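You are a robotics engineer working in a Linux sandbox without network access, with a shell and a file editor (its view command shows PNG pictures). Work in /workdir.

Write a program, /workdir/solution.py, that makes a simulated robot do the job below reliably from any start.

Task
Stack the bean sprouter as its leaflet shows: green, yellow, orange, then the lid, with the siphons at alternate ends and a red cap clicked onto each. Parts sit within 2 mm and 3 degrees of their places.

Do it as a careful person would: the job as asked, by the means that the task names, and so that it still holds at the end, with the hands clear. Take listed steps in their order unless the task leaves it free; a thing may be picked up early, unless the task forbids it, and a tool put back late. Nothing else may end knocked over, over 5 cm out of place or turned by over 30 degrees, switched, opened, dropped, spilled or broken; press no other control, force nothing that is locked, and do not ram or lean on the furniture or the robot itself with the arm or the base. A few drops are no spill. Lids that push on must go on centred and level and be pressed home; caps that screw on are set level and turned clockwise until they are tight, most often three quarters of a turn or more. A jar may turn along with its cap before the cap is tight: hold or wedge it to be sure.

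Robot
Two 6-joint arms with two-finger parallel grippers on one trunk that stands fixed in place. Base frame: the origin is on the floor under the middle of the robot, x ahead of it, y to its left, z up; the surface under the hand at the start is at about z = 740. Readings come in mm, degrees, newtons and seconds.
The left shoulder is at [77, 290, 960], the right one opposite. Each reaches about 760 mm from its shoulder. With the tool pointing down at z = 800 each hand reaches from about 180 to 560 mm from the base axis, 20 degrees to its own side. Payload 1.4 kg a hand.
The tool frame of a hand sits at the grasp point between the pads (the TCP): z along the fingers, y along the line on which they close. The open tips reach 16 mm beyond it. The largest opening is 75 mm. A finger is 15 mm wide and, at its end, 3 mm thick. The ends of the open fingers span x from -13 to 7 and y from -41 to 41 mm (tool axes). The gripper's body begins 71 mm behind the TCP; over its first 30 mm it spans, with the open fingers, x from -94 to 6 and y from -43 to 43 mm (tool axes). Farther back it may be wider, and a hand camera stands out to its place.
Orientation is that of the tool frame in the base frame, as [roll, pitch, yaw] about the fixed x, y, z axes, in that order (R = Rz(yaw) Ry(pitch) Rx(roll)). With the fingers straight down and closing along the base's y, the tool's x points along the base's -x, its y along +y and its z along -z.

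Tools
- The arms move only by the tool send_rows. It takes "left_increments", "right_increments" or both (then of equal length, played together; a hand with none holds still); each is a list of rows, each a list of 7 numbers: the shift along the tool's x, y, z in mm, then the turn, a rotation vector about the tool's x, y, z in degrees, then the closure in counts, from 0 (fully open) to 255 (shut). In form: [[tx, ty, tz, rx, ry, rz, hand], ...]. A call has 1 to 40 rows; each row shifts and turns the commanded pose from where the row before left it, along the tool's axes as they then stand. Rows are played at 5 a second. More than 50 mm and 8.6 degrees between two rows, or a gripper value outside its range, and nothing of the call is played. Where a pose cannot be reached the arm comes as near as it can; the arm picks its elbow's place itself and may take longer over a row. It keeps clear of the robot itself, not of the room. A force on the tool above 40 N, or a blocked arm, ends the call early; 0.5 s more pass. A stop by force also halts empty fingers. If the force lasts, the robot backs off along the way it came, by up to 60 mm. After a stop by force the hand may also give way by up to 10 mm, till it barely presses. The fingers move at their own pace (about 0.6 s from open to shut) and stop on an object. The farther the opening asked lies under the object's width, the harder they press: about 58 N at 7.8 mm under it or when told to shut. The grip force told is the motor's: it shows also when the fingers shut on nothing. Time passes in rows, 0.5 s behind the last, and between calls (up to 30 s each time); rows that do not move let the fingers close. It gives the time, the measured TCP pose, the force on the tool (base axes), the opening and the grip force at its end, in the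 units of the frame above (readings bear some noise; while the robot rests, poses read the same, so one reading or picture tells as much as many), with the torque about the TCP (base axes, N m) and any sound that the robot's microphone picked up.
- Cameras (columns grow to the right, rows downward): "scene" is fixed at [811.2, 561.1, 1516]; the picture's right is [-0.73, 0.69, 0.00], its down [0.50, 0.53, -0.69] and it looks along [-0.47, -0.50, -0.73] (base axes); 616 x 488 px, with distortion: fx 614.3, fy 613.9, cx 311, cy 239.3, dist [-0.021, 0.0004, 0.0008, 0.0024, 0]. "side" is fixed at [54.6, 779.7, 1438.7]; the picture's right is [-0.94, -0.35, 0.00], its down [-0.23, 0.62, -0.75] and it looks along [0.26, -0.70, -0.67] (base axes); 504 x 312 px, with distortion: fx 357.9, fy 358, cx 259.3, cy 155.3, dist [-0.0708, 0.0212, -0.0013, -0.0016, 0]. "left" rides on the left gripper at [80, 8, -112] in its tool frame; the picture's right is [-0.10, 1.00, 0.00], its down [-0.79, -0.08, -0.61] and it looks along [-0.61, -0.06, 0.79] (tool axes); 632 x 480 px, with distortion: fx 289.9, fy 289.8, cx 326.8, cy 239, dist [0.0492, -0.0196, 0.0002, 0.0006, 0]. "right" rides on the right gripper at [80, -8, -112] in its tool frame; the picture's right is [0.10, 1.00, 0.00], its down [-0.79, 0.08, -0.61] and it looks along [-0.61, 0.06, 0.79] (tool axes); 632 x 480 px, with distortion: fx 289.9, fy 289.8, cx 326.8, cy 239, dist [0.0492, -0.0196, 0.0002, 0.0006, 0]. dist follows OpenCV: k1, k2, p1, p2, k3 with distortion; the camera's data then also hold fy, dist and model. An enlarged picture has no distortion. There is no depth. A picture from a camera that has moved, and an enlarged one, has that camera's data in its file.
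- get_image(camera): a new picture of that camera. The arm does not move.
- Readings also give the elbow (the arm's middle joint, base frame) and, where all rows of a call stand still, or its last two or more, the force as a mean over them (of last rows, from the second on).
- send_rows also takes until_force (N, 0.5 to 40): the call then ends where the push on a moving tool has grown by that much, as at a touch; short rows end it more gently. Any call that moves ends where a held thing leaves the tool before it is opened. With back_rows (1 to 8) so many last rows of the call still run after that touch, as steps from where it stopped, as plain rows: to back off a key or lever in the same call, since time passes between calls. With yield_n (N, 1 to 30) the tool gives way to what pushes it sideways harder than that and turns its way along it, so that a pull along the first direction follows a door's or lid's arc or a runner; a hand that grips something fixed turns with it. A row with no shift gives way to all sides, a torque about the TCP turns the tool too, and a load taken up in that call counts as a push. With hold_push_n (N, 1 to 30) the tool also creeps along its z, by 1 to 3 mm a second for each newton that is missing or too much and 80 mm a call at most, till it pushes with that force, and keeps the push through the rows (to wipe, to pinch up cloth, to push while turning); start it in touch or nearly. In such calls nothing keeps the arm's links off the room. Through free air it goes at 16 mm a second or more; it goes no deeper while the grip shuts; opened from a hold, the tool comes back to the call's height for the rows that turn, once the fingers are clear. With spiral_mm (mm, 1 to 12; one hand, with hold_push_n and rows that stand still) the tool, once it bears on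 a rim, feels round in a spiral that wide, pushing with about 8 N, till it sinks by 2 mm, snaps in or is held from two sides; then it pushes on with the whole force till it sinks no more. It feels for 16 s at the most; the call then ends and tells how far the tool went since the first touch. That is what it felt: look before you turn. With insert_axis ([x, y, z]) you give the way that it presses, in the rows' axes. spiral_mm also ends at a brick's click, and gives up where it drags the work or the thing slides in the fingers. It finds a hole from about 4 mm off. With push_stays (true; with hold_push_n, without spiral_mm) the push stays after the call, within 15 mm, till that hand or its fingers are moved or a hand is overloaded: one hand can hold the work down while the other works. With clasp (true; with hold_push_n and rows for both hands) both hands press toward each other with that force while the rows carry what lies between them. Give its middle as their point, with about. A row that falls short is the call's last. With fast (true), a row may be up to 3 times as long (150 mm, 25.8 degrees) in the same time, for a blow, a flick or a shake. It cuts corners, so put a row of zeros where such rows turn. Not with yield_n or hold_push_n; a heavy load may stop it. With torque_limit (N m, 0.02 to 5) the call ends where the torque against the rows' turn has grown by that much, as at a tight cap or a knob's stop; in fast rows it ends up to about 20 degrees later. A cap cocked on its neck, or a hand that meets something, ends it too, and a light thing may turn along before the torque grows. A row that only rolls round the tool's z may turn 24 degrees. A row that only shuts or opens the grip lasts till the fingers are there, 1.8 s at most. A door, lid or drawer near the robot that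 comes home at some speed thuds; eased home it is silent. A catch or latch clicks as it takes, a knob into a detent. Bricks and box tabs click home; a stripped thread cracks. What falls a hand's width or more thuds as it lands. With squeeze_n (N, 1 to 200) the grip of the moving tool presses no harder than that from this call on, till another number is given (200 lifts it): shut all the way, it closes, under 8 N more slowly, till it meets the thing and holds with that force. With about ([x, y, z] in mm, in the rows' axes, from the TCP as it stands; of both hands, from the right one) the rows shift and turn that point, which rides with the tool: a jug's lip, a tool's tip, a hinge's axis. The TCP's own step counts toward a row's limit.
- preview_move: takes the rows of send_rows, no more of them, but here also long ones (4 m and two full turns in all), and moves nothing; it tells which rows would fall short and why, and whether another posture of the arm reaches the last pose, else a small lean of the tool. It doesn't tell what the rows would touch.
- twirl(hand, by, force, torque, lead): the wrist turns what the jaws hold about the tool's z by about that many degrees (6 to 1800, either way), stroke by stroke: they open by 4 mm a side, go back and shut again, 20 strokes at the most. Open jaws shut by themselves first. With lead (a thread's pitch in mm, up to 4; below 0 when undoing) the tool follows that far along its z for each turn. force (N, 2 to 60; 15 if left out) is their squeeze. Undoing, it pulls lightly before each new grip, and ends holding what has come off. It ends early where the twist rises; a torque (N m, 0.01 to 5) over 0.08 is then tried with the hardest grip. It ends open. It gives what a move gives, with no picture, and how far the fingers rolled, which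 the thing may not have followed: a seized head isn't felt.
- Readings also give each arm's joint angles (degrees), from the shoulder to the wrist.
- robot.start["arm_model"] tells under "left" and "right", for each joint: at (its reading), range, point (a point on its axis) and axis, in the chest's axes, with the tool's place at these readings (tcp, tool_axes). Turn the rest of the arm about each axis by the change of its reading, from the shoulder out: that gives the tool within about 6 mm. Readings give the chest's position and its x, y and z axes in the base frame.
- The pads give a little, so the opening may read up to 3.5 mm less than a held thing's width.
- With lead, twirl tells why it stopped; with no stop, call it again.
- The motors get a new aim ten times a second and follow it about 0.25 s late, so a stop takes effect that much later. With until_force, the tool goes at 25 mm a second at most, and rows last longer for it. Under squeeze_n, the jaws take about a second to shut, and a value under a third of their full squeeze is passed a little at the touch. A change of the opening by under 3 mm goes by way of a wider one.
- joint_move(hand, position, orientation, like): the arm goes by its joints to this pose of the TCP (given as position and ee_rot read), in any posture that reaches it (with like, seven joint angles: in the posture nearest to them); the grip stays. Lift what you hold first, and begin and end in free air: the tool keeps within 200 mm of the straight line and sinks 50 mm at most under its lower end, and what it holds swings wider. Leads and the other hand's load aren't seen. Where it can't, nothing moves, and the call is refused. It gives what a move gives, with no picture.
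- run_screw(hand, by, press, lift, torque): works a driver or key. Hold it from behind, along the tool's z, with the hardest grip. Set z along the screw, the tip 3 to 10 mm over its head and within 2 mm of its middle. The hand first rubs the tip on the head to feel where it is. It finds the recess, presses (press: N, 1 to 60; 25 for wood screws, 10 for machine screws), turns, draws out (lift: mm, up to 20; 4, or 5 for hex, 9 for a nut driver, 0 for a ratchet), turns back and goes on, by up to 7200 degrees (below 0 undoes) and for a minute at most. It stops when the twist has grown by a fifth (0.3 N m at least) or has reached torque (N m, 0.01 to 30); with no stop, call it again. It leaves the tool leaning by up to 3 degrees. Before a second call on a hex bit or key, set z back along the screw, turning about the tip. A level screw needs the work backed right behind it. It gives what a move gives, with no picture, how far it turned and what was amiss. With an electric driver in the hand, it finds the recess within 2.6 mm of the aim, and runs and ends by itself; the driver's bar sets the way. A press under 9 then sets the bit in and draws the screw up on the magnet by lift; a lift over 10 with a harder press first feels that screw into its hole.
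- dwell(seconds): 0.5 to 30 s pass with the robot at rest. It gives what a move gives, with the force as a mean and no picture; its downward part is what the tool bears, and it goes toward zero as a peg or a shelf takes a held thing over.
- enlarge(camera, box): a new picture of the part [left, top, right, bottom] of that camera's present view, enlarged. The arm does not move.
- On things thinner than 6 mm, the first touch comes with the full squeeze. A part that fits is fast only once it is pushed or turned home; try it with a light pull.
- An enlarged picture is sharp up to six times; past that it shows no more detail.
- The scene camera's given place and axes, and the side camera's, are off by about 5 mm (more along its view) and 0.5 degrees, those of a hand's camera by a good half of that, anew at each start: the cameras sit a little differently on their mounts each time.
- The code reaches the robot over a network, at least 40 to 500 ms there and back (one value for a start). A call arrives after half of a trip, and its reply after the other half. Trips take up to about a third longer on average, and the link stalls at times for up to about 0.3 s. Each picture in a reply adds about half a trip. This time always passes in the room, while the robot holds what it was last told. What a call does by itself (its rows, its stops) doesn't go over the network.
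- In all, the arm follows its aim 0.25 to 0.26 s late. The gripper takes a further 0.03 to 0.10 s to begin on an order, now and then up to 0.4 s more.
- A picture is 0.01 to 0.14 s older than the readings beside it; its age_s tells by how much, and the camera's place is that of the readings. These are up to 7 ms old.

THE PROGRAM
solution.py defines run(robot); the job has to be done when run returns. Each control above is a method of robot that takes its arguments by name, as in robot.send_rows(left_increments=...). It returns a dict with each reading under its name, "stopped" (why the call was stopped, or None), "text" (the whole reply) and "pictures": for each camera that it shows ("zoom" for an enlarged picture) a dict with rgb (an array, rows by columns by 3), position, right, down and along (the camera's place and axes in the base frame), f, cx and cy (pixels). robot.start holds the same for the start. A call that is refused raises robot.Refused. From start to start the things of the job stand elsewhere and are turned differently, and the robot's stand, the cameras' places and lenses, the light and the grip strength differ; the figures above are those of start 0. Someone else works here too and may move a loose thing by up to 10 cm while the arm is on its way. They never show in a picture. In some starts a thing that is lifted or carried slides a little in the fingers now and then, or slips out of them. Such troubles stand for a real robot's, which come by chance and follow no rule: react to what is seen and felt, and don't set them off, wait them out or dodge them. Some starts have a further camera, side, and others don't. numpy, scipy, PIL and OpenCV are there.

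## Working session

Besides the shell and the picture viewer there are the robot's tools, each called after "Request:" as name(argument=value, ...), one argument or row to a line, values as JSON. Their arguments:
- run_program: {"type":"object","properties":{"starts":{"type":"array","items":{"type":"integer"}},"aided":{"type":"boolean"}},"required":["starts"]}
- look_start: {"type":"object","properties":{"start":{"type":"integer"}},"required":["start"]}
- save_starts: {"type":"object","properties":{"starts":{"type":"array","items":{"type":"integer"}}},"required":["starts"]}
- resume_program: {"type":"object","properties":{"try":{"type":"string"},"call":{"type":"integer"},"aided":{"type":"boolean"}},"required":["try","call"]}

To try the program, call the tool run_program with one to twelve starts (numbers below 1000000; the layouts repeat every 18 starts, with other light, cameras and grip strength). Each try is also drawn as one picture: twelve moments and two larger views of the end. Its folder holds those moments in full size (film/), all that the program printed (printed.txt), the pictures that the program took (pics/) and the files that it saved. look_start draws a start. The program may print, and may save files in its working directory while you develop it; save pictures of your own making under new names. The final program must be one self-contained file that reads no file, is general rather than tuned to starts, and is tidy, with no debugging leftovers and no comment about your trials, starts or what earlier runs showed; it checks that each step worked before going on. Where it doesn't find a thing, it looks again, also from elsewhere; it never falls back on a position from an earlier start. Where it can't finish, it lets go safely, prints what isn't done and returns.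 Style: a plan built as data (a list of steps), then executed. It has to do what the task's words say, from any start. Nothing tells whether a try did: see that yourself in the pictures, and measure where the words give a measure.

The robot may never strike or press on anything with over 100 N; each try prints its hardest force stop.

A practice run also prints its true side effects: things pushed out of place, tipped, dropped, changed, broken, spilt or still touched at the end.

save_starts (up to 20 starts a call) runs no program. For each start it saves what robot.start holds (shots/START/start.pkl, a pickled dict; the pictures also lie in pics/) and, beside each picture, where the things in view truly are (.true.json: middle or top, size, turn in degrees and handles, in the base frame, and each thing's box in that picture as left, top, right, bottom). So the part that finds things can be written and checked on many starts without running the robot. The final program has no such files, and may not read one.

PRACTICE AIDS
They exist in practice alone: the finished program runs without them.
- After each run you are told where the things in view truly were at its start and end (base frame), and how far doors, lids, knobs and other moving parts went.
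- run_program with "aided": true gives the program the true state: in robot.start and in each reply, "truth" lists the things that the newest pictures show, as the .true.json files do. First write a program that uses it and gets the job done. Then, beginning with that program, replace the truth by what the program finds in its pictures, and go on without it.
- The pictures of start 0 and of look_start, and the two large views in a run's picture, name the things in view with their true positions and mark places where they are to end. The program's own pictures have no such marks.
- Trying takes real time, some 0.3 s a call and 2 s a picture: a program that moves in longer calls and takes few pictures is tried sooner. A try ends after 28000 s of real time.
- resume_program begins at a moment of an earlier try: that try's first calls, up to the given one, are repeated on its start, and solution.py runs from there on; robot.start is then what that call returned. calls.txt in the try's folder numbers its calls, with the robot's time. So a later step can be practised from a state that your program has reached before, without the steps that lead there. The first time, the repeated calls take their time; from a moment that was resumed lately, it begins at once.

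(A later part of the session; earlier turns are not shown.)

```bash
cd /workdir/dev; cat src/80_job.py src/90_dev.py
```

```text
# ------------------------------------------------------------------ the job

class Job:
    def __init__(self, robot):
        self.world = World(robot.start)
        self.eyes = Eyes(robot, self.world)
        self.mover = Mover(robot, self.world)
        self.planner = Planner(self.world)
        self.troubles = (Trouble, robot.Refused)
        self.plumb = {"dish": pose()}
        self.picked_at = None
        self.tolerance = 0.0
        self.fruitless = 0

    def search(self, found, near):
        """Looks from where the hands are, and then from elsewhere, until found() holds."""
        grid = [np.array([x, y, TABLE]) for x in (270, 430, 590) for y in (-300, -120, 60, 240, 420)]
        for point in [None] + sorted([near] + grid, key=lambda point: norm(point - near)):
            hands = HANDS
            if point is not None:
                hands = (min(HANDS, key=lambda hand: norm(point - self.world.arms[hand].base)),)
                try:
                    self.mover.watch(hands[0], point)
                except Trouble:
                    continue
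            for camera in self.eyes.fixed + hands:
                self.eyes.scan(camera)
            log("missing", set(PARTS) - self.world.known)  # DEV
            if found():
                return

    def require(self, names):
        """Searches for those of the parts that are missing; at least one has to be known."""
        world = self.world
        missing = [name for name in names if name not in world.known]
        if missing:
            self.search(lambda: world.known.issuperset(names), world.frame(missing[0])[:3, 3])
        if world.known.isdisjoint(names):
            self.fruitless += 1
            raise Trouble(f"can't find {names[0]}")

    def survey(self):
        world = self.world
        for hand in HANDS:
            self.eyes.find_fingers(hand)
        self.search(lambda: world.known == set(PARTS) and world.leaflet is not None, np.array([450, 60, TABLE]))
        if world.known != set(PARTS):
            raise Trouble("can't find " + ", ".join(sorted(set(PARTS) - world.known)))
        self.planner.note_ground()
        self.eyes.surveyed = True

    def refresh(self):
        """Checks that the parts are where they were, and looks round for those that aren't."""
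        world = self.world
        scans = [self.eyes.scan(camera) for camera in HANDS + ("scene",)]
        doubted = [name for name in world.in_view() if {scan[name] for scan in scans} - {None} == {False}]
        world.known -= {name for name in doubted if not self.eyes.look(self.eyes.lenses, [name])[name]}
        if world.known != set(PARTS):
            self.search(lambda: True, np.zeros(3))

    def expect(self, cameras, names, hidden=()):
        """Looks at parts; what isn't seen has to be searched for, but a cap between the fingers is felt."""
        first = self.eyes.look(cameras, names)
        lost = [name for name in names if not (first[name] or name in CAPS and name in self.world.parent)]
        second = self.eyes.look([camera for camera in self.eyes.lenses if camera not in cameras], lost)
        for name in lost:
            if not second[name] and (name not in hidden or False in (first[name], second[name])):
                self.world.known -= {name} - set(self.world.parent)
                raise Trouble(f"{name} not seen where expected")

    def goal(self, move):
        if move.base is None:
            return move.seat
        return (self.world.frame(move.base) if move.name in CAPS else self.footing(move.base)) @ move.seat

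    def footing(self, base):
        """What the next tier is lined up with: it makes up for most of what the stack has strayed from the dish."""
        plumb = self.plumb[base]
        return self.world.frame(base) @ between(pose(), plumb, 0.7 / max(norm(plumb[:2, 3]), 1) ** 0.5)

    def make_room(self, hand, stops, point):
        """The idle hand goes where it sees a point and is out of the way of a hand that visits the stops."""
        arm, hovers = self.world.arms[hand], [shift(z=60) @ T for T in stops]
        way = [T for A, B in zip([self.world.frame(hand)] + hovers, hovers) for T in arm.arc(A, B)]
        self.mover.watch(other(hand), point, way + stops)

    def pick(self, move):
        world, mover, name, hand = self.world, self.mover, move.name, move.hand
        arm, planned = world.arms[hand], world.frame(name)
        arm.opening, arm.width = move.width + WIDE, move.width
        mover.travel(hand, shift(z=HOVER) @ planned @ move.grasp)
        for height in (HOVER - 10, 0):
            self.expect([hand], [name])
            if norm(to_vector(inv(planned) @ world.frame(name))) > 14:
                raise Trouble(f"{name} has moved")
            target = shift(z=height) @ world.frame(name) @ move.grasp
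            mover.line(hand, target, 5)
            if world.frame(hand)[2, 3] - target[2, 3] > 10:
                raise Trouble(f"the fingers met something on their way to {name}")
            mover.settle(hand, target, 1.5)
        self.expect([hand], [name])
        miss = to_vector(inv(world.frame(hand)) @ world.frame(name) @ move.grasp)
        log("grasp miss", miss)  # DEV
        if norm(miss) > 7:
            raise Trouble(f"{name} has moved")
        mover.settle(hand, world.frame(name) @ move.grasp, 1.8)
        mover.grip(hand, 0)
        world.loosen(name, 1.5, 0.4, 1, 1.5)
        if not 0.4 < arm.gap / arm.width < 1.6:
            raise Trouble(f"the fingers have not closed on {name}")
        self.eyes.look([hand], [name])
        world.attach(name, hand)
        self.picked_at = world.frame(hand)

    def lift(self, hand):
        """Raises a load, first drawing it out from under what overhangs it."""
        world, name, start = self.world, self.world.load(hand), self.world.frame(hand)

        def way(offset):
            low, out = shift(z=7) @ start, shift(*offset, 7) @ start
            top = shift(*offset, HOVER + 15) @ start
            return straight(start, low, 4) + [low] + straight(low, out, 8) + [out] + straight(out, top, 10)

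        def merit(offset):
            room = clearance(self.mover.swept(hand, way(offset)), world.blocks([name])).min()
            return min(room, 7) - norm(offset) / 15

        offsets = itertools.product((0, 15, 30, 45, -15), (0, -15, 15))
        self.mover.follow(hand, way(max(offsets, key=merit)))
        world.loosen(name, 0.4, 0.4 if name in CAPS else 2, 1.5, 0.5)
        self.expect([hand], [name])

    def put_down(self, hand, tool):
        """Sets the load on the table, with the tool about at the given pose."""
        world, name = self.world, self.world.load(hand)
        self.make_room(hand, [tool], tool[:3, 3])
        self.mover.travel(hand, shift(z=HOVER) @ tool)
        self.eyes.scan(hand)
        self.mover.settle(hand, shift(z=HOVER - 10) @ tool, 1.5)
        for _ in range(2):
            self.mover.lower(hand, max(lowest(kind_of(name), world.frame(name)) - TABLE, 0) + 1.5)
        self.release(hand)
        world.known.discard(name)

    def miss(self, move):
        """The held part's pose in its goal's frame; a cap's turn doesn't count."""
        T = inv(self.goal(move)) @ self.world.frame(move.name)
        return T @ turn(z=-yaw_of(T)) if move.name in CAPS else T

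    def aim(self, move, offset):
        """The tool pose that has the held part so far from its goal."""
        goal = self.goal(move)
        return goal @ shift(*offset) @ inv(goal @ self.miss(move)) @ self.world.frame(move.hand)

    def place(self, move):
        """Lines the held part up over its base by sight and lowers it, again if it doesn't go home."""
        world, name, hand = self.world, move.name, move.hand
        self.expect([other(hand)], [move.base])
        tool = self.goal(move) @ inv(world.belief.mean[name])
        self.mover.travel(hand, shift(z=HOVER + 8 * (name in CAPS)) @ tool)
        middle = (self.goal(move) + world.frame(move.base))[:3, 3] / 2 + (0, 0, 25)
        self.make_room(hand, [tool], middle)
        self.expect(self.eyes.all_cameras(hand), [move.base, name])
        drift = np.zeros(2)
        for count in range(PROBES):
            radius = min(0.25 * max(count - 2, 0), 1.6 if name in CAPS else 0.7)
            self.mover.rise(hand)
            start = self.line_up(move, radius * np.array([math.cos(2.4 * count), math.sin(2.4 * count)]) - drift)
            if not self.enter(move):
                continue
            end = self.miss(move)[:2, 3]
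            if self.click(move) if name in CAPS else norm(end) < 0.55 + 0.1 * count:
                return self.release(hand)
            drift = np.clip(0.5 * (drift + end - start), -1, 1)
        raise Trouble(f"{name} doesn't go into its place")

    def line_up(self, move, aside):
        """Holds the part just above where it enters its base; returns how far beside its goal it is."""
        for count in range(5):
            self.mover.approach(move.hand, self.aim(move, (*aside, ENTRY[kind_of(move.name)] + 3.5)), 0.6)
            self.world.loosen(move.name, 0.15, 0.15, 0.3, 0.1)
            self.expect(self.eyes.all_cameras(move.hand), [move.base, move.name], hidden=[move.base])
            miss = to_vector(self.miss(move))
            log("miss", miss, _truths(self, move))  # DEV
            if norm(miss[:2] - aside) < 0.7 + 0.1 * count and abs(miss[5]) < 0.7:
                break
        return miss[:2]

    def enter(self, move):
        """Lowers the part by a short stroke that stops just short of its seat; tells whether it went in."""
        world, name, hand = self.world, move.name, move.hand
        entry = ENTRY[kind_of(name)]
        for _ in range(2):
            self.mover.lower(hand, self.miss(move)[2, 3] - (entry - 6.2))
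            if name not in CAPS or self.miss(move)[2, 3] > entry - 4.5:
                world.loosen(name, 0.5, 0.7, 1, 0.5)
                world.loosen(move.base, 0.4, 0, 0, 0.3)
                self.eyes.look(self.eyes.all_cameras(hand), [move.base, name])
            log("enter", to_vector(self.miss(move)), _truths(self, move))  # DEV
            sunk = entry - self.miss(move)[2, 3]
            inside = sunk > (3 if name in CAPS else 4.5)
            if inside or sunk < 1:
                break
        return inside

    def click(self, move):
        """Presses a cap that is on its siphon, harder if it doesn't click; tells whether it can be let go."""
        world = self.world
        for beyond in (4, 2, 2):
            self.mover.lower(move.hand, max(self.miss(move)[2, 3], 0) + beyond)
            if not world.clicked:
                world.loosen(move.name, 0.7, 1, 1.5, 0.7)
                self.eyes.look(self.eyes.all_cameras(move.hand), [move.base, move.name])
                log("unclicked", to_vector(self.miss(move)))  # DEV
            if world.clicked or self.miss(move)[2, 3] > 10:
                return world.clicked
        return True

    def release(self, hand):
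        world, name = self.world, self.world.load(hand)
        world.attach(name, None)
        world.loosen(name, 1.5, 1.5, 1.5, 1.5)
        self.mover.grip(hand, world.arms[hand].width + LOOSE)
        self.mover.rise(hand, HOVER + 8)

    def offset(self, name, base):
        """How far a part is from its place on a base: across, up, and in degrees."""
        miss = to_vector(self.world.seating(name, base)[1])
        return np.array([norm(miss[:2]), abs(miss[2]), 0 if name in CAPS else norm(miss[3:])])

    def sits(self, name, base):
        """Whether a part is on its base: a cap by its click, or else as the pictures show it."""
        world = self.world
        if name in CAPS and world.clicked:
            return True
        if name not in world.known or self.offset(name, base).max() > 8:
            return False
        world.loosen(base, 0.5, 0, 0, 0.3)
        seen = self.eyes.look(HANDS + self.eyes.fixed, [name, base])[name]
        log_sits(self, name, base)  # DEV
        return seen and (self.offset(name, base) < ((1.5, 1, 2) if name in CAPS else (4, 2.5, 2))).all()

    def aligned(self, name, base):
        """Looks at the whole stack: is its top tier in line with the one below and with the dish, or as near as can be?"""
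        world = self.world
        world.rest(name, base, 0.1)
        world.loosen(name, 0.5, 0, 0, 0.3)
        self.eyes.look(HANDS + self.eyes.fixed, world.restack(name))
        log_sits(self, name, base)  # DEV
        log_stack(self, name, base)  # DEV
        dish, below, footing = (inv(world.frame(name)) @ T for T in (world.frame("dish"), world.frame(base), self.footing(base)))
        self.plumb[name] = level(*dish[:2, 3], 0, wrap(yaw_of(dish), 180))
        return max(norm(dish[:2, 3]), norm(below[:2, 3])) < 1.4 or norm(footing[:2, 3]) < self.tolerance

    def recover(self):
        """Draws the hands back from what they are close to, and sets down what they hold."""
        world = self.world
        for hand in HANDS:
            name = world.load(hand)
            if name in CAPS and world.clicked:
                self.release(hand)
                continue
            balls = self.mover.swept(hand, [world.frame(hand)])[0]
            if clearance(balls, world.blocks([name], solid=True)) < 8 or balls[:, 2].min() < TABLE + 40:
                if not name:
                    self.mover.grip(hand, max(world.arms[hand].opening, world.arms[hand].width + LOOSE))
                self.mover.rise(hand, HOVER)
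            if name:
                self.put_down(hand, self.picked_at)

    def attempt(self, step, names):
        """Brings one of the parts to its place, or to where it can be grasped for that."""
        self.refresh()
        self.require([step.base])
        self.require(names)
        options = [self.planner.first_seat()] if step.base == "dish" else seats(step.part, step.base)
        move = self.planner.plan([name for name in names if name in self.world.known], step.base, options)
        self.planner.failed[move.hand].append(self.world.frame(move.name) @ move.grasp)
        self.execute(move)
        self.planner.failed[move.hand].pop()

    def execute(self, move):
        log_move(self, move)  # DEV
        goal = self.goal(move)
        self.make_room(move.hand, [self.world.frame(move.name) @ move.grasp, goal @ move.grasp], goal[:3, 3])
        self.pick(move)
        if move.name in CAPS and move.base and self.offset(move.name, move.base)[0] < 5:
            self.click(move)
            return self.release(move.hand)
        self.lift(move.hand)
        if move.base is None:
            self.put_down(move.hand, move.seat @ move.grasp)
        else:
            self.place(move)

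    def perform(self, step):
        """Does a step; after a cap, its tray is checked once more."""
        self.assemble(step)
        if step.part == "cap":
            self.assemble(Step(step.base, self.world.reopen(step.base)))

    def assemble(self, step):
        world = self.world
        world.clicked, self.tolerance = False, 0.8
        names = [name for name in PARTS if kind_of(name) == step.part and name not in world.base_of]
        for _ in range(ATTEMPTS):
            try:
                self.recover()
                name = min(names, key=lambda name: self.offset(name, step.base).max())
                if self.sits(name, step.base):
                    world.join(name, step.base)
                    if name in CAPS or self.aligned(name, step.base):
                        return
                    world.reopen(name)
                    self.tolerance += 0.25
                self.attempt(step, names)
            except self.troubles as trouble:
                print(f"{step.part} onto {step.base}: {trouble}")
                if self.fruitless == 2:
                    break
        raise Trouble("too many attempts")

    def withdraw(self):
        """Lets go of what is held and takes both hands clear of everything."""
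        top = [name for name in self.world.base_of if name not in CAPS][-1:]
        for count in range(3):
            try:
                for hand in filter(self.world.load, HANDS) if count else ():
                    self.abandon(hand)
                self.recover()
                for hand, name in itertools.product(HANDS, top):
                    self.mover.watch(hand, self.world.frame(name)[:3, 3])
                return
            except self.troubles as trouble:
                print(f"withdrawing: {trouble}")

    def abandon(self, hand):
        """Lowers a load that can't be taken back until it rests on something, and lets go."""
        now, name = self.world.frame(hand), self.world.load(hand)
        down = shift(z=TABLE - lowest(kind_of(name), self.world.frame(name))) @ now
        self.mover.play(hand, self.mover.readings(hand, straight(now, down, 5)), until_force=8)
        self.release(hand)


def run(robot):
    robot = spy(robot)  # DEV
    job, remaining = Job(robot), list(PLAN)
    DEVS["job"] = job  # DEV
    try:
        job.survey()
        while remaining:
            job.perform(remaining[0])
            remaining.pop(0)
            DEVS["last"] = DEVS["n"]  # DEV
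    except job.troubles as trouble:
        print(f"Giving up: {trouble}")
    job.withdraw()
    for step in remaining:
        print(f"Not done: {step.part} onto {step.base}")
    if not remaining:
        print("The sprouter is stacked.")

import os as _os, time as _time, pickle as _pickle
np.set_printoptions(precision=1, suppress=True, linewidth=200)
DEVS = {"n": 0, "t": 0.0, "truth": {}, "file": None, "fit": 0, "t0": _time.time()}
_NAMES = {'green seed tray': 'green', 'yellow seed tray': 'yellow', 'orange seed tray': 'orange', 'sprouter drip dish': 'dish', 'sprouter lid': 'lid', 'siphon cap': 'cap'}


def log(*a):
    if DEVS["file"]:
        print(f"[{DEVS['n']} {DEVS['t']:.0f}s {_time.time() - DEVS['t0']:.0f}r]", *a, file=DEVS["file"], flush=True)


def _truth(kind, T):
    ts = [t for t in DEVS["truth"] or [] if _NAMES.get(t['name']) == kind]
    if not ts:
        return ""
    c = apply(T, (0, 0, (32 if kind == 'lid' else TOP[kind]) / 2))
    t = min(ts, key=lambda t: norm(c - t['centre']))
    return f"true {t['centre']} {t['yaw']} tilt {t.get('tilt')} err {c - t['centre']}"


class spy:
    def __init__(self, robot):
        self.r, self.start, self.Refused = robot, robot.start, robot.Refused
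        DEVS["file"] = open("log.txt", "w"); _os.makedirs("fits", exist_ok=True)
        import builtins
        globals()["print"] = lambda *a, **k: (builtins.print(*a, **k), None if k else log("PRINT", *a))

    def __getattr__(self, key):
        def call(**kw):
            DEVS["n"] += 1
            if DEVS["n"] - DEVS.get("last", 0) > 260:
                raise RuntimeError("dev abort")
            r = getattr(self.r, key)(**kw)
            DEVS["t"] = r.get("time_s", DEVS["t"]); DEVS["truth"] = r.get("truth") or DEVS["truth"]
            if key == "send_rows":
                h = [h for h in HANDS if h + "_increments" in kw][0]
                log("  rows", h, len(kw[h + "_increments"]), np.array(r[h + "_position"]), "F", np.array(r[h + "_ft_force"]), "gap", r[h + "_finger_gap"], r["stopped"] or "", r.get("heard") or "",
                    *[l[50:140] for l in r["text"].split("\n") if "short" in l])
            if key == "preview_move" and "short" in r["text"]:
                log("  preview", r["text"][25:110].replace("\n", " "))
            return r
        return call


def log_move(job, m):
    w = job.world
    a, b = w.frame(m.name) @ m.grasp, job.goal(m) @ m.grasp
    log("MOVE", m.name, m.hand, "cost", round(m.cost, 1), "base", m.base, "grasp", m.grasp[:3, 3], "lean", round(180 - tilt_of(m.grasp)),
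        "q", w.arms[m.hand].inverse(a).round(), w.arms[m.hand].inverse(b).round(), "to", job.goal(m)[:3, 3], "off", w.offsets(m.hand))


def log_sits(job, name, base):
    w = job.world
    log("sits", name, job.offset(name, base), (w.frame(name) - w.frame(base))[:2, 3], _truth(kind_of(name), w.frame(name)), _truth(base, w.frame(base)))


_fit_pose = fit_pose


def fit_pose(view, kind, guess, doubt, start, reach, *rest):
    f = _fit_pose(view, kind, guess, doubt, start, reach, *rest)
    if DEVS["file"] and f.seen > 0.15:
        DEVS["fit"] += 1
        n = DEVS["fit"]
        log(f"    fit#{n} {view.camera} {kind} sup {f.support:.2f} seen {f.seen:.2f} sur {f.surprise:.1f} sc {view.scale(f.pose[:3, 3]):.1f} d", to_vector(inv(guess) @ f.pose), _truth(kind, f.pose))
        if not hasattr(view, "file"):
            view.file = f"fits/{n}.jpg"
            cv2.imwrite(view.file, view.rgb[..., ::-1].astype(np.uint8), [1, 96, cv2.IMWRITE_JPEG_SAMPLING_FACTOR, cv2.IMWRITE_JPEG_SAMPLING_FACTOR_444])
        meta = {k: getattr(view, k) for k in ("camera", "size", "focal", "centre", "dist", "pose", "file")}
        _pickle.dump((meta, cv2.imencode(".png", view.hidden)[1], (kind, guess, doubt, start, reach, *rest), tuple(f), DEVS["truth"]), open(f"fits/{n}.pkl", "wb"))
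    return f


def _truths(job, m):
    def err(name):
        kind, T = kind_of(name), job.world.frame(name)
        c = apply(T, (0, 0, (32 if kind == 'lid' else TOP[kind]) / 2))
        es = [c - t['centre'] for t in DEVS["truth"] or [] if _NAMES.get(t['name']) == kind]
        return min(es, key=norm) if es else np.full(3, np.nan)
    return f"relerr {err(m.name) - err(m.base)}"


def log_stack(job, name, base):
    w = job.world
    t = {_NAMES.get(t['name']): np.array(t['centre'][:2]) for t in DEVS["truth"] or []}
    out = []
    for n in [n for n in w.base_of if n not in CAPS]:
        b = (w.frame("dish")[:3, :3] @ ((inv(w.frame("dish")) @ w.frame(n))[:3, 3] * (1, 1, 0)))[:2]
        true = t[n] - t["dish"] if n in t and "dish" in t else np.full(2, np.nan)
        out.append(f"{n} {b} t{true} e{b - true}")
    log("stack", *out)
```

```bash
cd /workdir/dev; cat src/30_arm.py src/40_belief.py
```

```text
# ------------------------------------------------------ arms and their shapes

class Arm:
    """One arm: a turning base, three pitching joints, a wrist swing and the tool's roll."""

    def __init__(self, start, hand):
        model = start["arm_model"][hand]
        chest = pose(np.array(start["chest axes"]).T, start["chest position"])
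        self.moving = [i for i, (low, high) in enumerate(model["range"]) if high > low]
        self.at = np.array(model["at"])[self.moving]
        self.limits = np.array(model["range"])[self.moving]
        self.points = apply(chest, np.array(model["point"])[self.moving])
        self.axes = unit(np.array(model["axis"])[self.moving] @ chest[:3, :3].T)
        self.home = chest @ pose(Rotation.from_matrix(np.array(model["tool_axes"]).T).as_matrix(), model["tcp"])
        self.base = self.points[0]
        wrist = self.points[5] + self.axes[5] * ((self.points[4] - self.points[5]) @ self.axes[5])
        self.wrist = apply(inv(self.home), wrist)
        self.shoulder = np.array([norm(self.points[1, :2] - self.base[:2]), self.points[1, 2]])
        self.links = norm(np.diff(np.vstack([self.points[1:4], wrist]), axis=0), axis=1)
        swing = np.cross(self.home[:3, 2], self.axes[1]) @ self.axes[4]
        self.signs = np.sign([self.axes[0, 2], 1, 1, 1, swing, self.axes[5] @ self.home[:3, 2]])
        self.zero = self.at - self.signs * self.solve(self.home)[0]
        self.hand, self.opening, self.width = hand, OPEN, 0.0
        self.read(start)

    def read(self, reply):
        R = Rotation.from_euler("xyz", reply[self.hand + "_ee_rot"], degrees=True).as_matrix()
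        self.reading, self.gap = pose(R, reply[self.hand + "_position"]), reply[self.hand + "_finger_gap"]
        self.joints = self.inverse(self.reading)
        self.residue = inv(self.forward(self.joints)) @ self.reading

    def forward(self, joints):
        T = np.eye(4)
        for axis, point, angle in zip(self.axes, self.points, joints - self.at):
            R = rotation(axis * angle)
            T = T @ pose(R, point - R @ point)
        return T @ self.home

    def solve(self, T):
        """For one or many poses: the links' angles, and the places of the joints and of the wrist motor's end."""
        up = np.array([0.0, 0.0, 1.0])
        wrist = T[..., :3, :3] @ self.wrist + T[..., :3, 3]
        out = unit((wrist - self.base) * (1, 1, 0))
        across, along = np.cross(up, out), T[..., :3, 2]
        swing = np.sum(along * across, -1)
        last = unit(along - swing[..., None] * across)
        shoulder = self.base * (1, 1, 0) + out * self.shoulder[0] + up * self.shoulder[1]
        knuckle = wrist - self.links[2] * last
        span = knuckle - shoulder
        a, b, c = self.links[0], self.links[1], norm(span, axis=-1)
        bend = np.arccos(np.clip((c * c - a * a - b * b) / (2 * a * b), -1, 1))
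        upper = np.arctan2(np.sum(span * out, -1), span[..., 2]) - np.arctan2(b * np.sin(bend), a + b * np.cos(bend))
        pitch = np.arctan2(np.sum(last * out, -1), last[..., 2]) % (2 * np.pi)
        roll = np.arctan2(np.sum(T[..., :3, 0] * across, -1), np.sum(T[..., :3, 1] * across, -1))
        angles = [np.arctan2(out[..., 1], out[..., 0]), upper, bend, pitch - upper - bend, np.arcsin(swing), roll]
        elbow = shoulder + a * (out * np.sin(upper)[..., None] + up * np.cos(upper)[..., None])
        motor = wrist + WRIST_MOTOR * np.cross(last, across)
        return np.degrees(np.stack(angles, -1)), np.stack([shoulder, elbow, knuckle, wrist, motor], -2)

    def inverse(self, T):
        return self.zero + self.signs * self.solve(T)[0]

    def bent(self, T, offsets):
        """Where the tool at T gets when each joint is turned by its offset."""
        joints = self.inverse(T)
        return self.forward(joints + offsets) @ inv(self.forward(joints)) @ T

    def margin(self, T, offsets):
        """Degrees left to the nearest joint limit, with the elbow kept a little bent."""
        joints = self.inverse(T) - offsets
        return np.minimum(joints - self.limits[:, 0] - (0, 0, 16, 0, 0, 0), self.limits[:, 1] - joints).min(-1)

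    def balls(self, poses, gap):
        """Balls (x, y, z, radius) that cover the hand and the arm at each of the poses."""
        poses = np.reshape(poses, (-1, 4, 4))
        shoulder, elbow, knuckle, wrist, motor = self.solve(poses)[1].transpose(1, 0, 2)
        links = [a + (b - a) * s for a, b in ((shoulder, elbow), (elbow, knuckle), (wrist, motor)) for s in (0.4, 0.7, 1)]
        links = np.dstack([np.stack(links, 1), np.tile([45, 45, 55, 45, 50, 55, 38, 38, 38], (len(poses), 1))])
        return np.hstack([place_balls(poses, hand_balls(gap)), links])

    def arc(self, A, B):
        """Poses from A to B that swing about the base and turn the hand the way its joint allows."""
        ends = []
        for T in (A, B):
            x, y, z = apply(T, self.wrist) - self.base
            bearing = math.degrees(math.atan2(y, x))
            yaw = math.degrees(math.atan2(-T[0, 1], T[1, 1]))
            ends.append((np.array([bearing, math.hypot(x, y), z, bearing + wrap(yaw - bearing)]), turn(z=-yaw) @ T))
        (a, rest_a), (b, rest_b) = ends
        turning = max(abs(b[3] - a[3]), norm(rotvec(inv(rest_a) @ rest_b)))
        poses = []
        for s in np.linspace(0, 1, 2 + int(max(norm(B[:3, 3] - A[:3, 3]) / 25, turning / 6)))[1:]:
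            bearing, radius, z, yaw = a + (b - a) * s
            R = (turn(z=yaw) @ between(rest_a, rest_b, s))[:3, :3]
            poses.append(pose(R, self.base + apply(turn(z=bearing), (radius, 0, z)) - R @ self.wrist))
        return poses


def hand_balls(gap):
    """Balls that cover the hand, for one gap of the fingers or for each of many."""
    finger = [(x, y, z, r) for z, xs, y, r in ((13, (3, -5), 2, 3), (4, (2, -5, -12), 3, 4),
                                               (-8, (1, -11, -22), 4.5, 5.5), (-24, (-2, -17, -32), 8, 9),
                                               (-48, (-8, -32, -58), 13, 17), (-62, (-84,), 12, 17)) for x in xs]
    body = [(x, y, -80, 25) for x in (-10, -44, -78) for y in (-30, 30)]
    body += [(-44, 0, -125, 36), (-44, 0, -175, 58), (10, 0, -120, 14), (48, 0, -120, 14), (88, 0, -122, 26)]
    balls = np.vstack([finger, np.multiply(finger, (1, -1, 1, 1)), body])
    opening = np.outer(np.repeat((0.5, -0.5, 0), (len(finger), len(finger), len(body))), (0, 1, 0, 0))
    return balls + np.multiply.outer(gap, opening)


def part_balls(kind):
    if kind == "cap":
        return np.array([(0, 0, z, CAP_RADIUS + 1) for z in (7, 14)], float)
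    grid = itertools.product(np.linspace(-1, 1, 9) * HALF[0], np.linspace(-1, 1, 7) * HALF[1], (0, TOP[kind]), [0])
    return np.array([ball for ball in grid if ball[2] == 0 or (np.abs(ball[:2]) == HALF).any()])


def lowest(kind, T):
    if kind == "cap":
        return min(T[2, 3] + height * T[2, 2] - radius * norm(T[2, :2]) for radius, height in CAP_PROFILE)
    return apply(T, corners(kind))[:, 2].min()


def place_balls(poses, balls):
    centres = balls[..., :3] @ poses[:, :3, :3].transpose(0, 2, 1) + poses[:, None, :3, 3]
    return np.dstack([centres, np.broadcast_to(balls[..., 3], centres.shape[:2])])


def part_blocks(kind, T, solid=False):
    """A part as blocks, each a pose with half sizes."""
    (x, y), top = HALF, TOP[kind]
    if kind == "cap":
        blocks = [((0, 0, top / 2), (CAP_RADIUS - 1, CAP_RADIUS - 1, top / 2))]
    elif kind == "lid":
        blocks = [((0, 0, top / 2), (x, y, top / 2)), ((0, 0, HANDLE[2] / 2), (*HANDLE[:2], HANDLE[2] / 2))]
    elif solid:
        blocks = [((0, 0, top / 2), (x, y, top / 2))]
    else:
        blocks = [((0, 0, FLOOR[kind] / 2), (x, y, FLOOR[kind] / 2))]
        for side in (-1, 1):
            blocks += [((side * (x - WALL / 2), 0, top / 2), (WALL / 2, y, top / 2)),
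                       ((0, side * (y - WALL / 2), top / 2), (x, WALL / 2, top / 2))]
    return [(T @ shift(*centre), np.array(half)) for centre, half in blocks]


def clearance(balls, blocks):
    """The least distance from each set of balls to the blocks."""
    least = np.full(balls.shape[:-2], 1e3)
    for T, half in blocks:
        beyond = np.abs(apply(inv(T), balls[..., :3])) - half
        distance = norm(np.maximum(beyond, 0), axis=-1) + np.minimum(beyond.max(-1), 0)
        least = np.minimum(least, (distance - balls[..., 3]).min(-1))
    return least


def ball_clearance(balls, others):
    others = others.reshape(-1, 4)
    distance = cdist(balls.reshape(-1, 4)[:, :3], others[:, :3]) - others[:, 3]
    return (distance.min(1).reshape(balls.shape[:-1]) - balls[..., 3]).min(-1)


def in_sight(eye, points, blocks, balls):
    """Which of the points no block or ball hides from the eye."""
    way = unit(points - eye)
    length = norm(points - eye, axis=1) - 3
    nearest = np.clip(way @ (balls[:, :3] - eye).T, 0, length[:, None])
    clear = (norm(eye + nearest[..., None] * way[:, None] - balls[:, :3], axis=2) > balls[:, 3] + 2).all(1)
    for T, half in blocks:
        origin, slope = apply(inv(T), eye), way @ T[:3, :3] + 1e-9
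        low, high = (-half - origin) / slope, (half - origin) / slope
        enter, leave = np.minimum(low, high).max(1), np.maximum(low, high).min(1)
        clear &= (enter > leave) | (enter > length) | (leave < 0)
    return clear


# ------------------------------------------------------ what is believed where

class Belief:
    """A Kalman filter over named poses and joint vectors, each with six freedoms."""

    def __init__(self):
        self.mean, self.span, self.covariance = {}, {}, np.zeros((0, 0))

    def set(self, name, value, covariance):
        if name not in self.span:
            self.span[name] = slice(len(self.covariance), len(self.covariance) + 6)
            self.covariance = np.pad(self.covariance, (0, 6))
        self.replace(name, value, np.zeros((6, len(self.covariance))))
        self.loosen(name, covariance)

    def loosen(self, name, covariance):
        self.covariance[self.span[name], self.span[name]] += covariance

    def replace(self, name, value, J):
        """Gives an entry a new value that depends on the old state with the slope J."""
        span = self.span[name]
        self.mean[name] = value
        self.covariance[span] = J @ self.covariance
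        self.covariance[:, span] = self.covariance @ J.T

    def fade(self, name, kept, sigmas):
        """Keeps a share of a vector and draws the rest anew."""
        J = np.zeros((6, len(self.covariance)))
        J[:, self.span[name]] = np.diag(kept)
        self.replace(name, kept * self.mean[name], J)
        self.loosen(name, spread(*sigmas) * (1 - kept ** 2))

    def stepped(self, name, step):
        value = self.mean[name]
        return value @ from_vector(step) if value.ndim == 2 else value + step

    def slope(self, function, names, mean):
        back = inv(function(mean))
        J = np.zeros((6, len(self.covariance)))
        for name, i in itertools.product(names, range(6)):
            step = 0.01 * np.eye(6)[i]
            value = mean[name] @ from_vector(step) if mean[name].ndim == 2 else mean[name] + step
            J[:, self.span[name].start + i] = 100 * to_vector(back @ function({**mean, name: value}))
        return J

    def doubt(self, function, names):
        J = self.slope(function, names, self.mean)
        return J @ self.covariance @ J.T

    def effect(self, function, slack):
        """The doubt that loosening some entries would add to a pose."""
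        J = self.slope(function, slack, self.mean)
        return sum(J[:, self.span[name]] @ covariance @ J[:, self.span[name]].T for name, covariance in slack.items())

    def update(self, function, names, fitted, information, noise):
        """Takes in a pose that was fitted with this belief's doubt, plus the noise, as its prior."""
        mean, step = self.mean, np.zeros(len(self.covariance))
        for _ in range(3):
            J = self.slope(function, names, mean)
            before = J @ self.covariance @ J.T + noise
            gain = np.linalg.solve(before, J @ self.covariance).T
            step = gain @ (to_vector(inv(function(mean)) @ fitted) + J @ step)
            mean = {name: self.stepped(name, step[span]) for name, span in self.span.items()}
            if np.abs(step).max() < 0.5:
                break
        after = np.linalg.inv(np.linalg.inv(before) + information)
        covariance = self.covariance - gain @ (before - after) @ gain.T
        self.mean, self.covariance = mean, (covariance + covariance.T) / 2


def seats(kind, base):
    """The poses that a part may have on its base."""
    if kind == "cap":
        return [level(*SIPHON[:2], CAP_SEAT, yaw) for yaw in range(0, 360, 15)]
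    yaws = (180,) if kind in TRAYS and base in TRAYS else (0, 180)
    return [level(0, 0, TOP[base] - FOOT, yaw) for yaw in yaws]


class World:
    """The arms, the cameras and the parts.  The arms' true angles are learnt from the pictures."""

    PLAY = (0.15, 0.08, 0.1, 0.25, 0.25, 0.25)

    def __init__(self, start):
        self.arms = {hand: Arm(start, hand) for hand in HANDS}
        self.belief = Belief()
        self.parent = {}
        self.known = set()
        self.covered = set()
        self.base_of = {}
        self.leaflet = None
        self.clicked = False
        for camera, picture in start["pictures"].items():
            T = View(picture).pose
            if camera in HANDS:
                self.parent[camera + " camera"] = camera
                self.belief.set(camera + " camera", inv(self.arms[camera].reading) @ T, spread(2, 2, 3.5, 0.3, 0.3, 0.3))
                self.belief.set(camera + " offsets", np.zeros(6), spread(1.5, 1.5, 1.5, 2.5, 2.5, 2.5))
                self.belief.set(camera + " play", np.zeros(6), spread(*self.PLAY))
            else:
                self.belief.set(camera + " camera", T, spread(5, 5, 9, 0.5, 0.5, 0.5))

    def frame(self, name, mean=None):
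        """The believed pose of a hand's tool, a camera or a part."""
        mean = mean or self.belief.mean
        if name in HANDS:
            arm = self.arms[name]
            return arm.forward(arm.joints + mean[name + " offsets"] + mean[name + " play"]) @ arm.residue
        return self.frame(self.parent[name], mean) @ mean[name] if name in self.parent else mean[name]

    def sources(self, name):
        if name in HANDS:
            return {name + " offsets", name + " play"}
        return {name} | (self.sources(self.parent[name]) if name in self.parent else set())

    def relation(self, origin, name):
        """The pose of a frame in another (None is the base) as a function of the state, and what it depends on."""
        if origin is None:
            return lambda mean: self.frame(name, mean), self.sources(name)
        return lambda mean: inv(self.frame(origin, mean)) @ self.frame(name, mean), self.sources(origin) ^ self.sources(name)

    def offsets(self, hand):
        return self.belief.mean[hand + " offsets"] + self.belief.mean[hand + " play"]

    def listen(self, reply):
        self.clicked |= any(sound in str(reply.get("heard")) for sound in ("snap", "click"))

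    def note(self, reply):
        """Takes in new readings; the farther an arm went, the less is known of its errors."""
        self.listen(reply)
        for hand, arm in self.arms.items():
            before = arm.joints
            arm.read(reply)
            moved = np.abs(arm.joints - before)
            self.belief.loosen(hand + " offsets", spread(0.02, 0.025, 0.035, 0.055, 0.05, 0.04) * moved.sum())
            self.belief.fade(hand + " play", np.exp(-moved - 0.05 * moved.sum()), self.PLAY)

    def attach(self, name, hand):
        """From now on the part rides with the hand, or with None stays where it is."""
        function, names = self.relation(hand, name)
        mean = self.belief.mean
        self.belief.replace(name, function(mean), self.belief.slope(function, names, mean))
        self.parent.pop(name, None)
        if hand:
            self.parent[name] = hand

    def join(self, name, base):
        """Notes a part as placed; what is covered needs no more watching."""
        self.base_of[name] = base
        self.known.add(name)
        self.covered.add(name if name in CAPS else base)

    def restack(self, name):
        """Expects each tier about under the one above it, as all may have been pushed; returns them, top first."""
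        if name not in self.base_of:
            return [name]
        base, mean = self.base_of[name], self.belief.mean
        down = inv(self.seating(name, base)[0])
        self.belief.replace(base, mean[name] @ down, self.belief.slope(lambda state: state[name] @ down, [name], mean))
        self.loosen(base, 1.2, 0, 0, 0.7)
        return [name] + self.restack(base)

    def reopen(self, tray):
        """Takes back that a tray is placed; returns its base."""
        self.restack(tray)
        self.covered.remove(self.base_of[tray])
        self.loosen(tray, 1, 0.5, 0.5, 0.5)
        return self.base_of.pop(tray)

    def seating(self, name, base):
        """The seat on a base that a part is nearest to, and the part's pose in it."""
        T = inv(self.frame(base)) @ self.frame(name)
        return min(((seat, inv(seat) @ T) for seat in seats(kind_of(name), base)), key=lambda pair: norm(to_vector(pair[1])))

    def rest(self, name, base, sigma):
        """Takes in that a part lies flat on its base, to within sigma (mm and degrees)."""
        relation, (seat, miss) = self.relation(base, name), self.seating(name, base)
        information, noise = spread(0, 0, 1, 1, 1, 0) / sigma ** 2, 1e-4 * np.eye(6)
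        prior = np.linalg.inv(self.belief.doubt(*relation) + noise)
        step = np.linalg.solve(information + prior, -information @ to_vector(miss))
        self.belief.update(*relation, seat @ miss @ from_vector(step), information, noise)

    def beside(self, tray, name):
        """How far a part's middle is outside a tray's walls, seen from above."""
        return norm(np.maximum(np.abs((inv(self.frame(tray)) @ self.frame(name))[:2, 3]) - HALF, 0))

    def load(self, hand):
        return next((name for name in PARTS if self.parent.get(name) == hand), None)

    def slack(self, name, across, up, tilt, yaw):
        """A covariance for a part, given about the vertical."""
        A = adjoint(pose(self.frame(name)[:3, :3].T))
        return A @ spread(across, across, up, tilt, tilt, yaw) @ A.T

    def loosen(self, name, *sigmas):
        self.belief.loosen(name, self.slack(name, *sigmas))

    def in_view(self):
        return [name for name in PARTS if name in self.known and name not in self.covered]

    def leaflet_block(self):
        """The leaflets lean back; while they haven't been seen, they count as close behind the dish."""
        foot = self.leaflet
        if foot is None:
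            foot = level(self.frame("dish")[0, 3] + 110 if "dish" in self.known else 550, 200, TABLE, 0)
        return foot @ turn(y=30) @ shift(20, LEAFLET_WIDTH / 2 - 590, 155), np.array([22, 600, 160])

    def blocks(self, without=(), solid=False):
        """The leaflets, the robot's own stand and the parts."""
        blocks = [self.leaflet_block(), (shift(10, 0, 832), np.array([155, 435, 35]))]
        bottom = max([TABLE] + [self.frame(name)[2, 3] + TOP[name] - FOOT for name in self.covered.intersection(without)])
        for name in PARTS:
            if name in self.known.union(self.base_of) - self.covered.union(without):
                T = self.frame(name)
                blocks += part_blocks(kind_of(name), T, solid)
                if self.base_of.get(name) in self.covered:
                    under = abs(T[2, 3] - bottom) / 2
                    blocks.append((T @ shift(z=-under), np.append(HALF, under)))
        return blocks

    def balls(self, hand):
        return self.arms[hand].balls(self.frame(hand), self.arms[hand].gap)[0]

    def margin(self, hand, poses):
        return self.arms[hand].margin(np.asarray(poses), self.offsets(hand))
```

```bash
cd /workdir/dev; cat src/50_eyes.py src/10_geometry.py; cat sm lg
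```

```text
# ------------------------------------------------------------------ looking

Sight = namedtuple("Sight", "view name piece", defaults=[None])


def verdict(fit):
    """Whether a fit shows the part about where it is believed to be; None if too little is in view."""
    if fit.seen > 0.14 and fit.support > 0.6 and fit.surprise < 5:
        return True
    return False if fit.seen > 0.5 else None


def agreement(fits):
    return sum((fit.support - 0.02 * min(fit.surprise, 10)) * min(fit.seen, 0.5) for fit in fits)


class Eyes:
    """Takes pictures and brings the world up to date with them."""

    def __init__(self, robot, world):
        self.robot, self.world = robot, world
        self.surveyed = False
        self.lenses = {camera: View(picture) for camera, picture in robot.start["pictures"].items()}
        self.fixed = tuple(camera for camera in self.lenses if camera not in HANDS)

    def take(self, camera, points=None):
        """A new view, enlarged about the points if they are given; None if they are out of the picture."""
        lens = self.lenses[camera]
        lens.pose = self.world.frame(camera + " camera")
        low, high = np.zeros(2), lens.size
        if points is not None:
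            pixels = lens.project(points)
            low, high = np.maximum(pixels.min(0), 0), np.minimum(pixels.max(0), lens.size)
            if (high - low < 4).any():
                return None
        share = max(((high - low + 8) / lens.size).max(), 1 / 6)
        if share > 0.7:
            reply = self.robot.get_image(camera=camera)
        else:
            size = share * lens.size
            corner = np.clip((low + high - size) / 2, 0, lens.size - size)
            reply = self.robot.enlarge(camera=camera, box=[int(value) for value in (*corner, *(corner + size))])
        self.world.listen(reply)
        view = View(reply["pictures"].get("zoom") or reply["pictures"][camera], camera)
        view.pose = lens.pose
        if camera in HANDS:
            for hull in finger_hulls(self.world.arms[camera].gap):
                view.hide(apply(self.world.frame(camera), hull), 1.0)
        return view

    def all_cameras(self, hand):
        return (hand, other(hand)) + self.fixed

    def around(self, name, T=None):
        T = self.world.frame(name) if T is None else T
        return apply(T, corners(kind_of(name), 10))

    def find_fingers(self, hand):
        """Learns how the hand's camera sits from where it sees the open fingers."""
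        view = self.take(hand)
        view.hidden[:] = 0
        T = self.world.frame(hand)
        fit = fit_pose(view, "fingers", T, self.doubt(view, hand), T, 8)
        if fit.support > 0.7:
            self.accept(view, hand, fit)

    def noise(self, view, name):
        """What even a good fit is off by; a picture tells least about the distance."""
        depth = 0.005 * apply(inv(self.world.frame(name)), view.pose[:3, 3])
        return spread(0.12, 0.12, 0.2, 0.15, 0.15, 0.08) + np.pad(np.outer(depth, depth), (0, 3))

    def doubt(self, view, name):
        return self.world.belief.doubt(*self.world.relation(view.camera + " camera", name)) + self.noise(view, name)

    def match(self, view, name, start=None, reach=None, slack=0.0, piece=None):
        """Fits a part, or a piece of it, leaving out what the other parts and the arms hide."""
        world = self.world
        view.pose, guess = world.frame(view.camera + " camera"), world.frame(name)
        doubt = self.doubt(view, name) + slack
        reach = reach or min(1.5 + 2.5 * math.sqrt(np.trace(doubt[:3, :3])), 22)
        blocks = world.blocks([] if piece else [name], not piece and name not in CAPS)[world.leaflet is None:]
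        balls = np.vstack([world.balls(hand) for hand in HANDS if hand != view.camera]) * (1, 1, 1, 1.2)
        return fit_pose(view, piece or kind_of(name), guess, doubt, guess if start is None else start, reach,
                        blocks, balls, (name in world.base_of, name in world.covered))

    def accept(self, view, name, fit):
        relation = self.world.relation(view.camera + " camera", name)
        self.world.belief.update(*relation, inv(view.pose) @ fit.pose, fit.information, self.noise(view, name))
        view.pose = self.world.frame(view.camera + " camera")

    def review(self, sights):
        """Fits each sight in turn and takes in the good fits."""
        fits = []
        for view, name, piece in sights:
            fits.append(self.match(view, name, piece=piece))
            if verdict(fits[-1]):
                self.accept(view, name, fits[-1])
        return fits

    def explain(self, view, name, fit):
        """Tries whether a fit is poor because an arm has given way or the part has shifted; if so, takes that in."""
        world, chosen = self.world, {}
        function, names = world.relation(view.camera + " camera", name)
        arms = {source: spread(0.4, 0.3, 0.4, 1, 1, 0.7) for source in names if source.endswith("offsets")}
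        shifted = {name: world.slack(name, *((3, 3, 5, 5) if name in world.parent else (7, 0.3, 0.3, 5)))}
        if fit.seen < 0.2 or (arms and name in CAPS and name in world.parent):
            return False
        for slack in [arms] * bool(arms) + [{**arms, **shifted}]:
            if fit.support < 0.85 or fit.surprise > 4:
                freer = self.match(view, name, slack=world.belief.effect(function, slack))
                if verdict(freer) and freer.seen > 0.3 and freer.support > max((fit.support + 0.1) * (fit.surprise < 4), 0.68):
                    fit, chosen = freer, slack
        for source, covariance in chosen.items():
            world.belief.loosen(source, covariance)
            log("    loosened", source, view.camera, name)  # DEV
        if chosen:
            self.accept(view, name, fit)
        return bool(chosen)

    def track(self, sights):
        """For each part sighted: whether some view shows it where it is believed to be, or None if none can tell."""
        world = self.world
        sights = [sight for sight in sights
                  if sight.view and (sight.name not in CAPS or sight.view.scale(world.frame(sight.name)[:3, 3]) > 1)]
        fits = self.review(sights)
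        for i, (view, name, piece) in enumerate(sights):
            before = copy.deepcopy(world.belief)
            if not piece and name not in world.covered and self.explain(view, name, fits[i]):
                second = self.review(sights)
                log("    loosened vote", round(agreement(second) - agreement(fits), 2))  # DEV
                if agreement(second) > agreement(fits):
                    fits = second
                else:
                    world.belief = before
        verdicts = [(sight.piece or sight.name, verdict(fit)) for sight, fit in zip(sights, fits)]
        return {name: next((seen for seen in (True, False) if (name, seen) in verdicts), None) for name in PARTS}

    def look(self, cameras, names):
        """Tracks parts in enlarged pictures."""
        caps, boxes = [name for name in names if name in CAPS], [name for name in names if name not in CAPS]
        sights = []
        for camera in cameras:
            if boxes:
                view = self.take(camera, np.vstack([self.around(name) for name in boxes]))
                sights += [Sight(view, name) for name in boxes]
            for cap in caps:
                view = self.take(camera, np.vstack([self.around(cap), self.around(cap) - (0, 0, 12)]))
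                sights += [Sight(view, cap)] + [Sight(view, name, "siphon") for name in boxes if cap in self.world.parent]
        return self.track(sights)

    def aimed(self, view):
        """Whether it is known well enough which way the camera looks."""
        doubt = self.world.belief.doubt(*self.world.relation(None, view.camera + " camera"))
        return np.trace(doubt[3:5, 3:5]) < 2.5

    def scan(self, camera):
        """Tracks the known parts in a whole picture and looks for the others; returns the verdicts on the known."""
        world, view = self.world, self.take(camera)
        for name in world.in_view():
            if name in TRAYS and not self.aimed(view):
                self.recognise(view, name, box_candidates(view, name, world.frame(name)[2, 3]))
        verdicts = self.track([Sight(view, name) for name in world.in_view() if self.aimed(view)])
        for name in PARTS:
            view.pose = world.frame(camera + " camera")
            if name in world.known or not (name in TRAYS or self.aimed(view)):
                continue
            if name in CAPS:
                self.find_cap(view, name)
            else:
                height = world.frame(name)[2, 3] if name in world.base_of else TABLE
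                self.recognise(view, name, box_candidates(view, name, height))
        if world.leaflet is None and self.aimed(view):
            foot, score = leaflet_foot(view)
            log("leaflet", camera, round(score, 2), None if foot is None else foot[:2, 3])  # DEV
            world.leaflet = foot if score > 0.78 else None
        return verdicts

    def vacant(self, name, T):
        """Whether a part could be at T, for all that is known of the others."""
        if min(norm(T[:2, 3] - arm.base[:2]) for arm in self.world.arms.values()) > 680:
            return False
        if self.world.leaflet is not None and apply(inv(self.world.leaflet), T[:3, 3])[0] > 60 * (name not in CAPS):
            return False
        rivals = [rival for rival in self.world.known if rival != name and (rival in CAPS) == (name in CAPS)]
        return all(norm((self.world.frame(rival) - T) @ (0, 0, 10, 1)) > (13 if name in CAPS else 30) for rival in rivals)

    def recognise(self, view, name, guesses):
        """Takes the guess that an enlarged picture bears out, if there is one."""
        world, new = self.world, name not in self.world.known
        former = world.belief.mean.get(name)
        for guess in guesses:
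            if not self.vacant(name, guess):
                continue
            if former is not None and guess[:3, 0] @ former[:3, 0] < 0:
                guess = guess @ turn(z=180)
            if new:
                world.belief.set(name, guess, spread(40, 40, 0.2, 0.15, 0.15, 15))
            fit = self.match(view, name, guess, 14)
            if fit.support < 0.4 or fit.seen < 0.45:
                continue
            close = self.take(view.camera, self.around(name, fit.pose))
            fit = self.match(close, name, fit.pose, 5)
            if fit.support < 0.72 or fit.seen < 0.45 or fit.surprise > 5:
                continue
            if new and name in TRAYS and name not in world.base_of:
                lead = siphon_contrast(close, fit.pose) - siphon_contrast(close, fit.pose @ turn(z=180))
                log("siphon", name, round(lead, 2))  # DEV
                if abs(lead) < 0.3:
                    continue
                if lead < 0:
                    world.belief.mean[name] = guess @ turn(z=180)
                    fit = self.match(close, name, fit.pose @ turn(z=180), 2)
            self.accept(close, name, fit)
            world.known.add(name)
            view.pose = close.pose
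            return
        if new and former is not None:
            world.belief.mean[name] = former

    def surface(self, view, pixel):
        """The height of what a small thing at this pixel rests on."""
        heights = [TABLE]
        for name in set(self.world.in_view()) - set(CAPS):
            T = self.world.frame(name) @ shift(z=FLOOR[name])
            if (np.abs(apply(inv(T), view.on_plane(pixel, T[2, 3] + CAP_RADIUS))[:2]) < HALF).all():
                heights.append(T[2, 3])
        return max(heights)

    def find_cap(self, view, name):
        """Tries the red spots in turn; once the work has begun, a cap may also lie or stand on its head."""
        world, former = self.world, self.world.belief.mean.get(name)
        near = (300, 100) if former is None else former[:2, 3]
        spots = [(view.on_plane(pixel, self.surface(view, pixel) + 9.5) - (0, 0, 9.5), area)
                 for pixel, area in red_spots(view)]
        for foot, area in sorted(spots, key=lambda spot: norm(spot[0][:2] - near)):
            if not (90 < area / view.scale(foot) ** 2 < 700 and self.vacant(name, shift(*foot))):
                continue
            box = self.around(name, shift(*foot))
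            close = self.take(view.camera, box)
            fits = [self.try_cap(close, name, shift(*foot) @ rest) for rest in cap_rests()[:None if self.surveyed else 1]]
            if not any(fit.support > 0.75 and fit.seen > 0.6 for fit in fits):
                continue
            poses = [fit.pose for fit in fits if fit.support > 0.45]
            if len(poses) > 1:
                views = [close] + [self.take(camera, box) for camera in self.lenses if camera != view.camera]
                poses.sort(key=lambda T: -sum(self.cap_likeness(each, name, T) for each in views if each))
                log("cap rests", [(round(tilt_of(T)), round(math.degrees(math.atan2(T[1, 2], T[0, 2]))), [round(float(self.cap_likeness(each, name, T)), 2) for each in views if each]) for T in poses[:4]], _truth("cap", poses[0]))  # DEV
            self.accept(close, name, self.try_cap(close, name, poses[0]))
            world.known.add(name)
            return
        if former is not None:
            world.belief.mean[name] = former

    def try_cap(self, view, name, guess):
        self.world.belief.set(name, guess, 0.0)
        self.world.loosen(name, 20, 0.2 if guess[2, 3] < TABLE + 0.1 else 0.5, 0.3, 20 * norm(guess[2, :2]))
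        return self.match(view, name, guess, 5)

    def cap_likeness(self, view, name, guess):
        """How well a view bears out a cap's pose: by its outline and, where that faces the camera, its hole."""
        fit = self.try_cap(view, name, guess)
        facing = ramp(-unit(apply(inv(fit.pose), view.pose[:3, 3]))[2], 0.25, 0.5)
        return fit.seen * fit.support * (1 + facing * np.clip(2 * (hole_contrast(view, fit.pose) - 0.25), -0.4, 0.4))

# ---------------------------------------------------------------- geometry

def pose(R=np.eye(3), p=(0, 0, 0)):
    T = np.eye(4)
    T[:3, :3], T[:3, 3] = R, p
    return T


def shift(x=0.0, y=0.0, z=0.0):
    return pose(p=(x, y, z))


def rotation(vector):
    return cv2.Rodrigues(np.radians(np.asarray(vector, float)))[0]


def rotvec(T):
    return Rotation.from_matrix(T[:3, :3]).as_rotvec(degrees=True)


def turn(x=0.0, y=0.0, z=0.0):
    return pose(rotation((x, y, z)))


def inv(T):
    return pose(T[:3, :3].T, -T[:3, :3].T @ T[:3, 3])


def apply(T, points):
    return np.asarray(points, float) @ T[:3, :3].T + T[:3, 3]


def from_vector(v):
    return pose(rotation(v[3:]), v[:3])


def to_vector(T):
    return np.concatenate([T[:3, 3], rotvec(T)])


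def level(x, y, z, yaw):
    return pose(rotation((0, 0, yaw)), (x, y, z))


def yaw_of(T):
    return math.degrees(math.atan2(T[1, 0], T[0, 0]))


def tilt_of(T):
    return math.degrees(math.acos(np.clip(T[2, 2], -1, 1)))


def wrap(angle, period=360.0):
    return (angle + period / 2) % period - period / 2


def unit(v):
    return v / (norm(v, axis=-1, keepdims=True) + 1e-12)


def adjoint(T):
    """Carries a small motion (mm, degrees) from the frame T to its parent."""
    A = np.zeros((6, 6))
    A[:3, :3] = A[3:, 3:] = T[:3, :3]
    A[:3, 3:] = np.radians(np.cross(T[:3, 3], T[:3, :3].T).T)
    return A


def spread(*sigmas):
    return np.diag(np.square(np.array(sigmas, float)))


def between(A, B, s):
    return pose(A[:3, :3] @ rotation(s * rotvec(inv(A) @ B)), (1 - s) * A[:3, 3] + s * B[:3, 3])


def hand_pose(position, yaw=0.0, lean=0.0):
    """Fingers down; the camera faces along yaw and the tips lean that way."""
    return level(*position, yaw) @ turn(y=180 - lean)


def ramp(value, low, high):
    return np.clip((value - low) / (high - low), 0, 1)


def straight(A, B, step):
    """Poses after A up to B, at most step mm and a few degrees apart."""
    count = math.ceil(max(norm(B[:3, 3] - A[:3, 3]) / step, norm(rotvec(inv(A) @ B)) / 5) - 1e-3)
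    return [between(A, B, (i + 1) / count) for i in range(count)]

#!/bin/bash
# compact summary of a run
for r in "$@"; do echo "== $r"; W=260 /workdir/dev/lg $r 0 99999 'fit#|  rows|preview|siphon [gyo]|missing set|grasp m|leaflet|loosened|watch|route|stack ' | sed -E 's/^[0-9]+ miss \[(\S+) (\S+) .*/(\1 \2)/; s/^[0-9]+ enter \[(\S+ \S+ \S+).*/E[\1]/; s/ base .* lean/ lean/; s/ q \[.*//; s/^[0-9]+ sits [a-z]+( [0-9])? (\[[^]]*\]).*/S\2/' | tr '\n' ' ' | sed -E 's/([0-9]+ (MOVE|PRINT))/\n\1/g' | cut -c1-${W:-260} | sed '/^$/d'; echo; done
#!/bin/bash
# lg RUN_START [from to] [pattern to drop]
f=$(ls -d /workdir/runs/$(printf %03d ${1%_*})_start${1#*_})/log.txt
awk -v a=${2:-0} -v b=${3:-99999} '{n=substr($1,2)+0; if(n>=a&&n<=b) print}' $f | grep -Ev "${4:-fit#|  rows}" | sed -E 's/ [0-9]+s [0-9]+r\] +/ /; s/^\[//; s/  +/ /g; s/\[ /[/g; s/ \]/]/g; s/\.0([], ])/\1/g; s/-0\.([] ])/0\1/g; s/\.([] ])/\1/g; s/,//g' | cut -c1-${W:-170}
```

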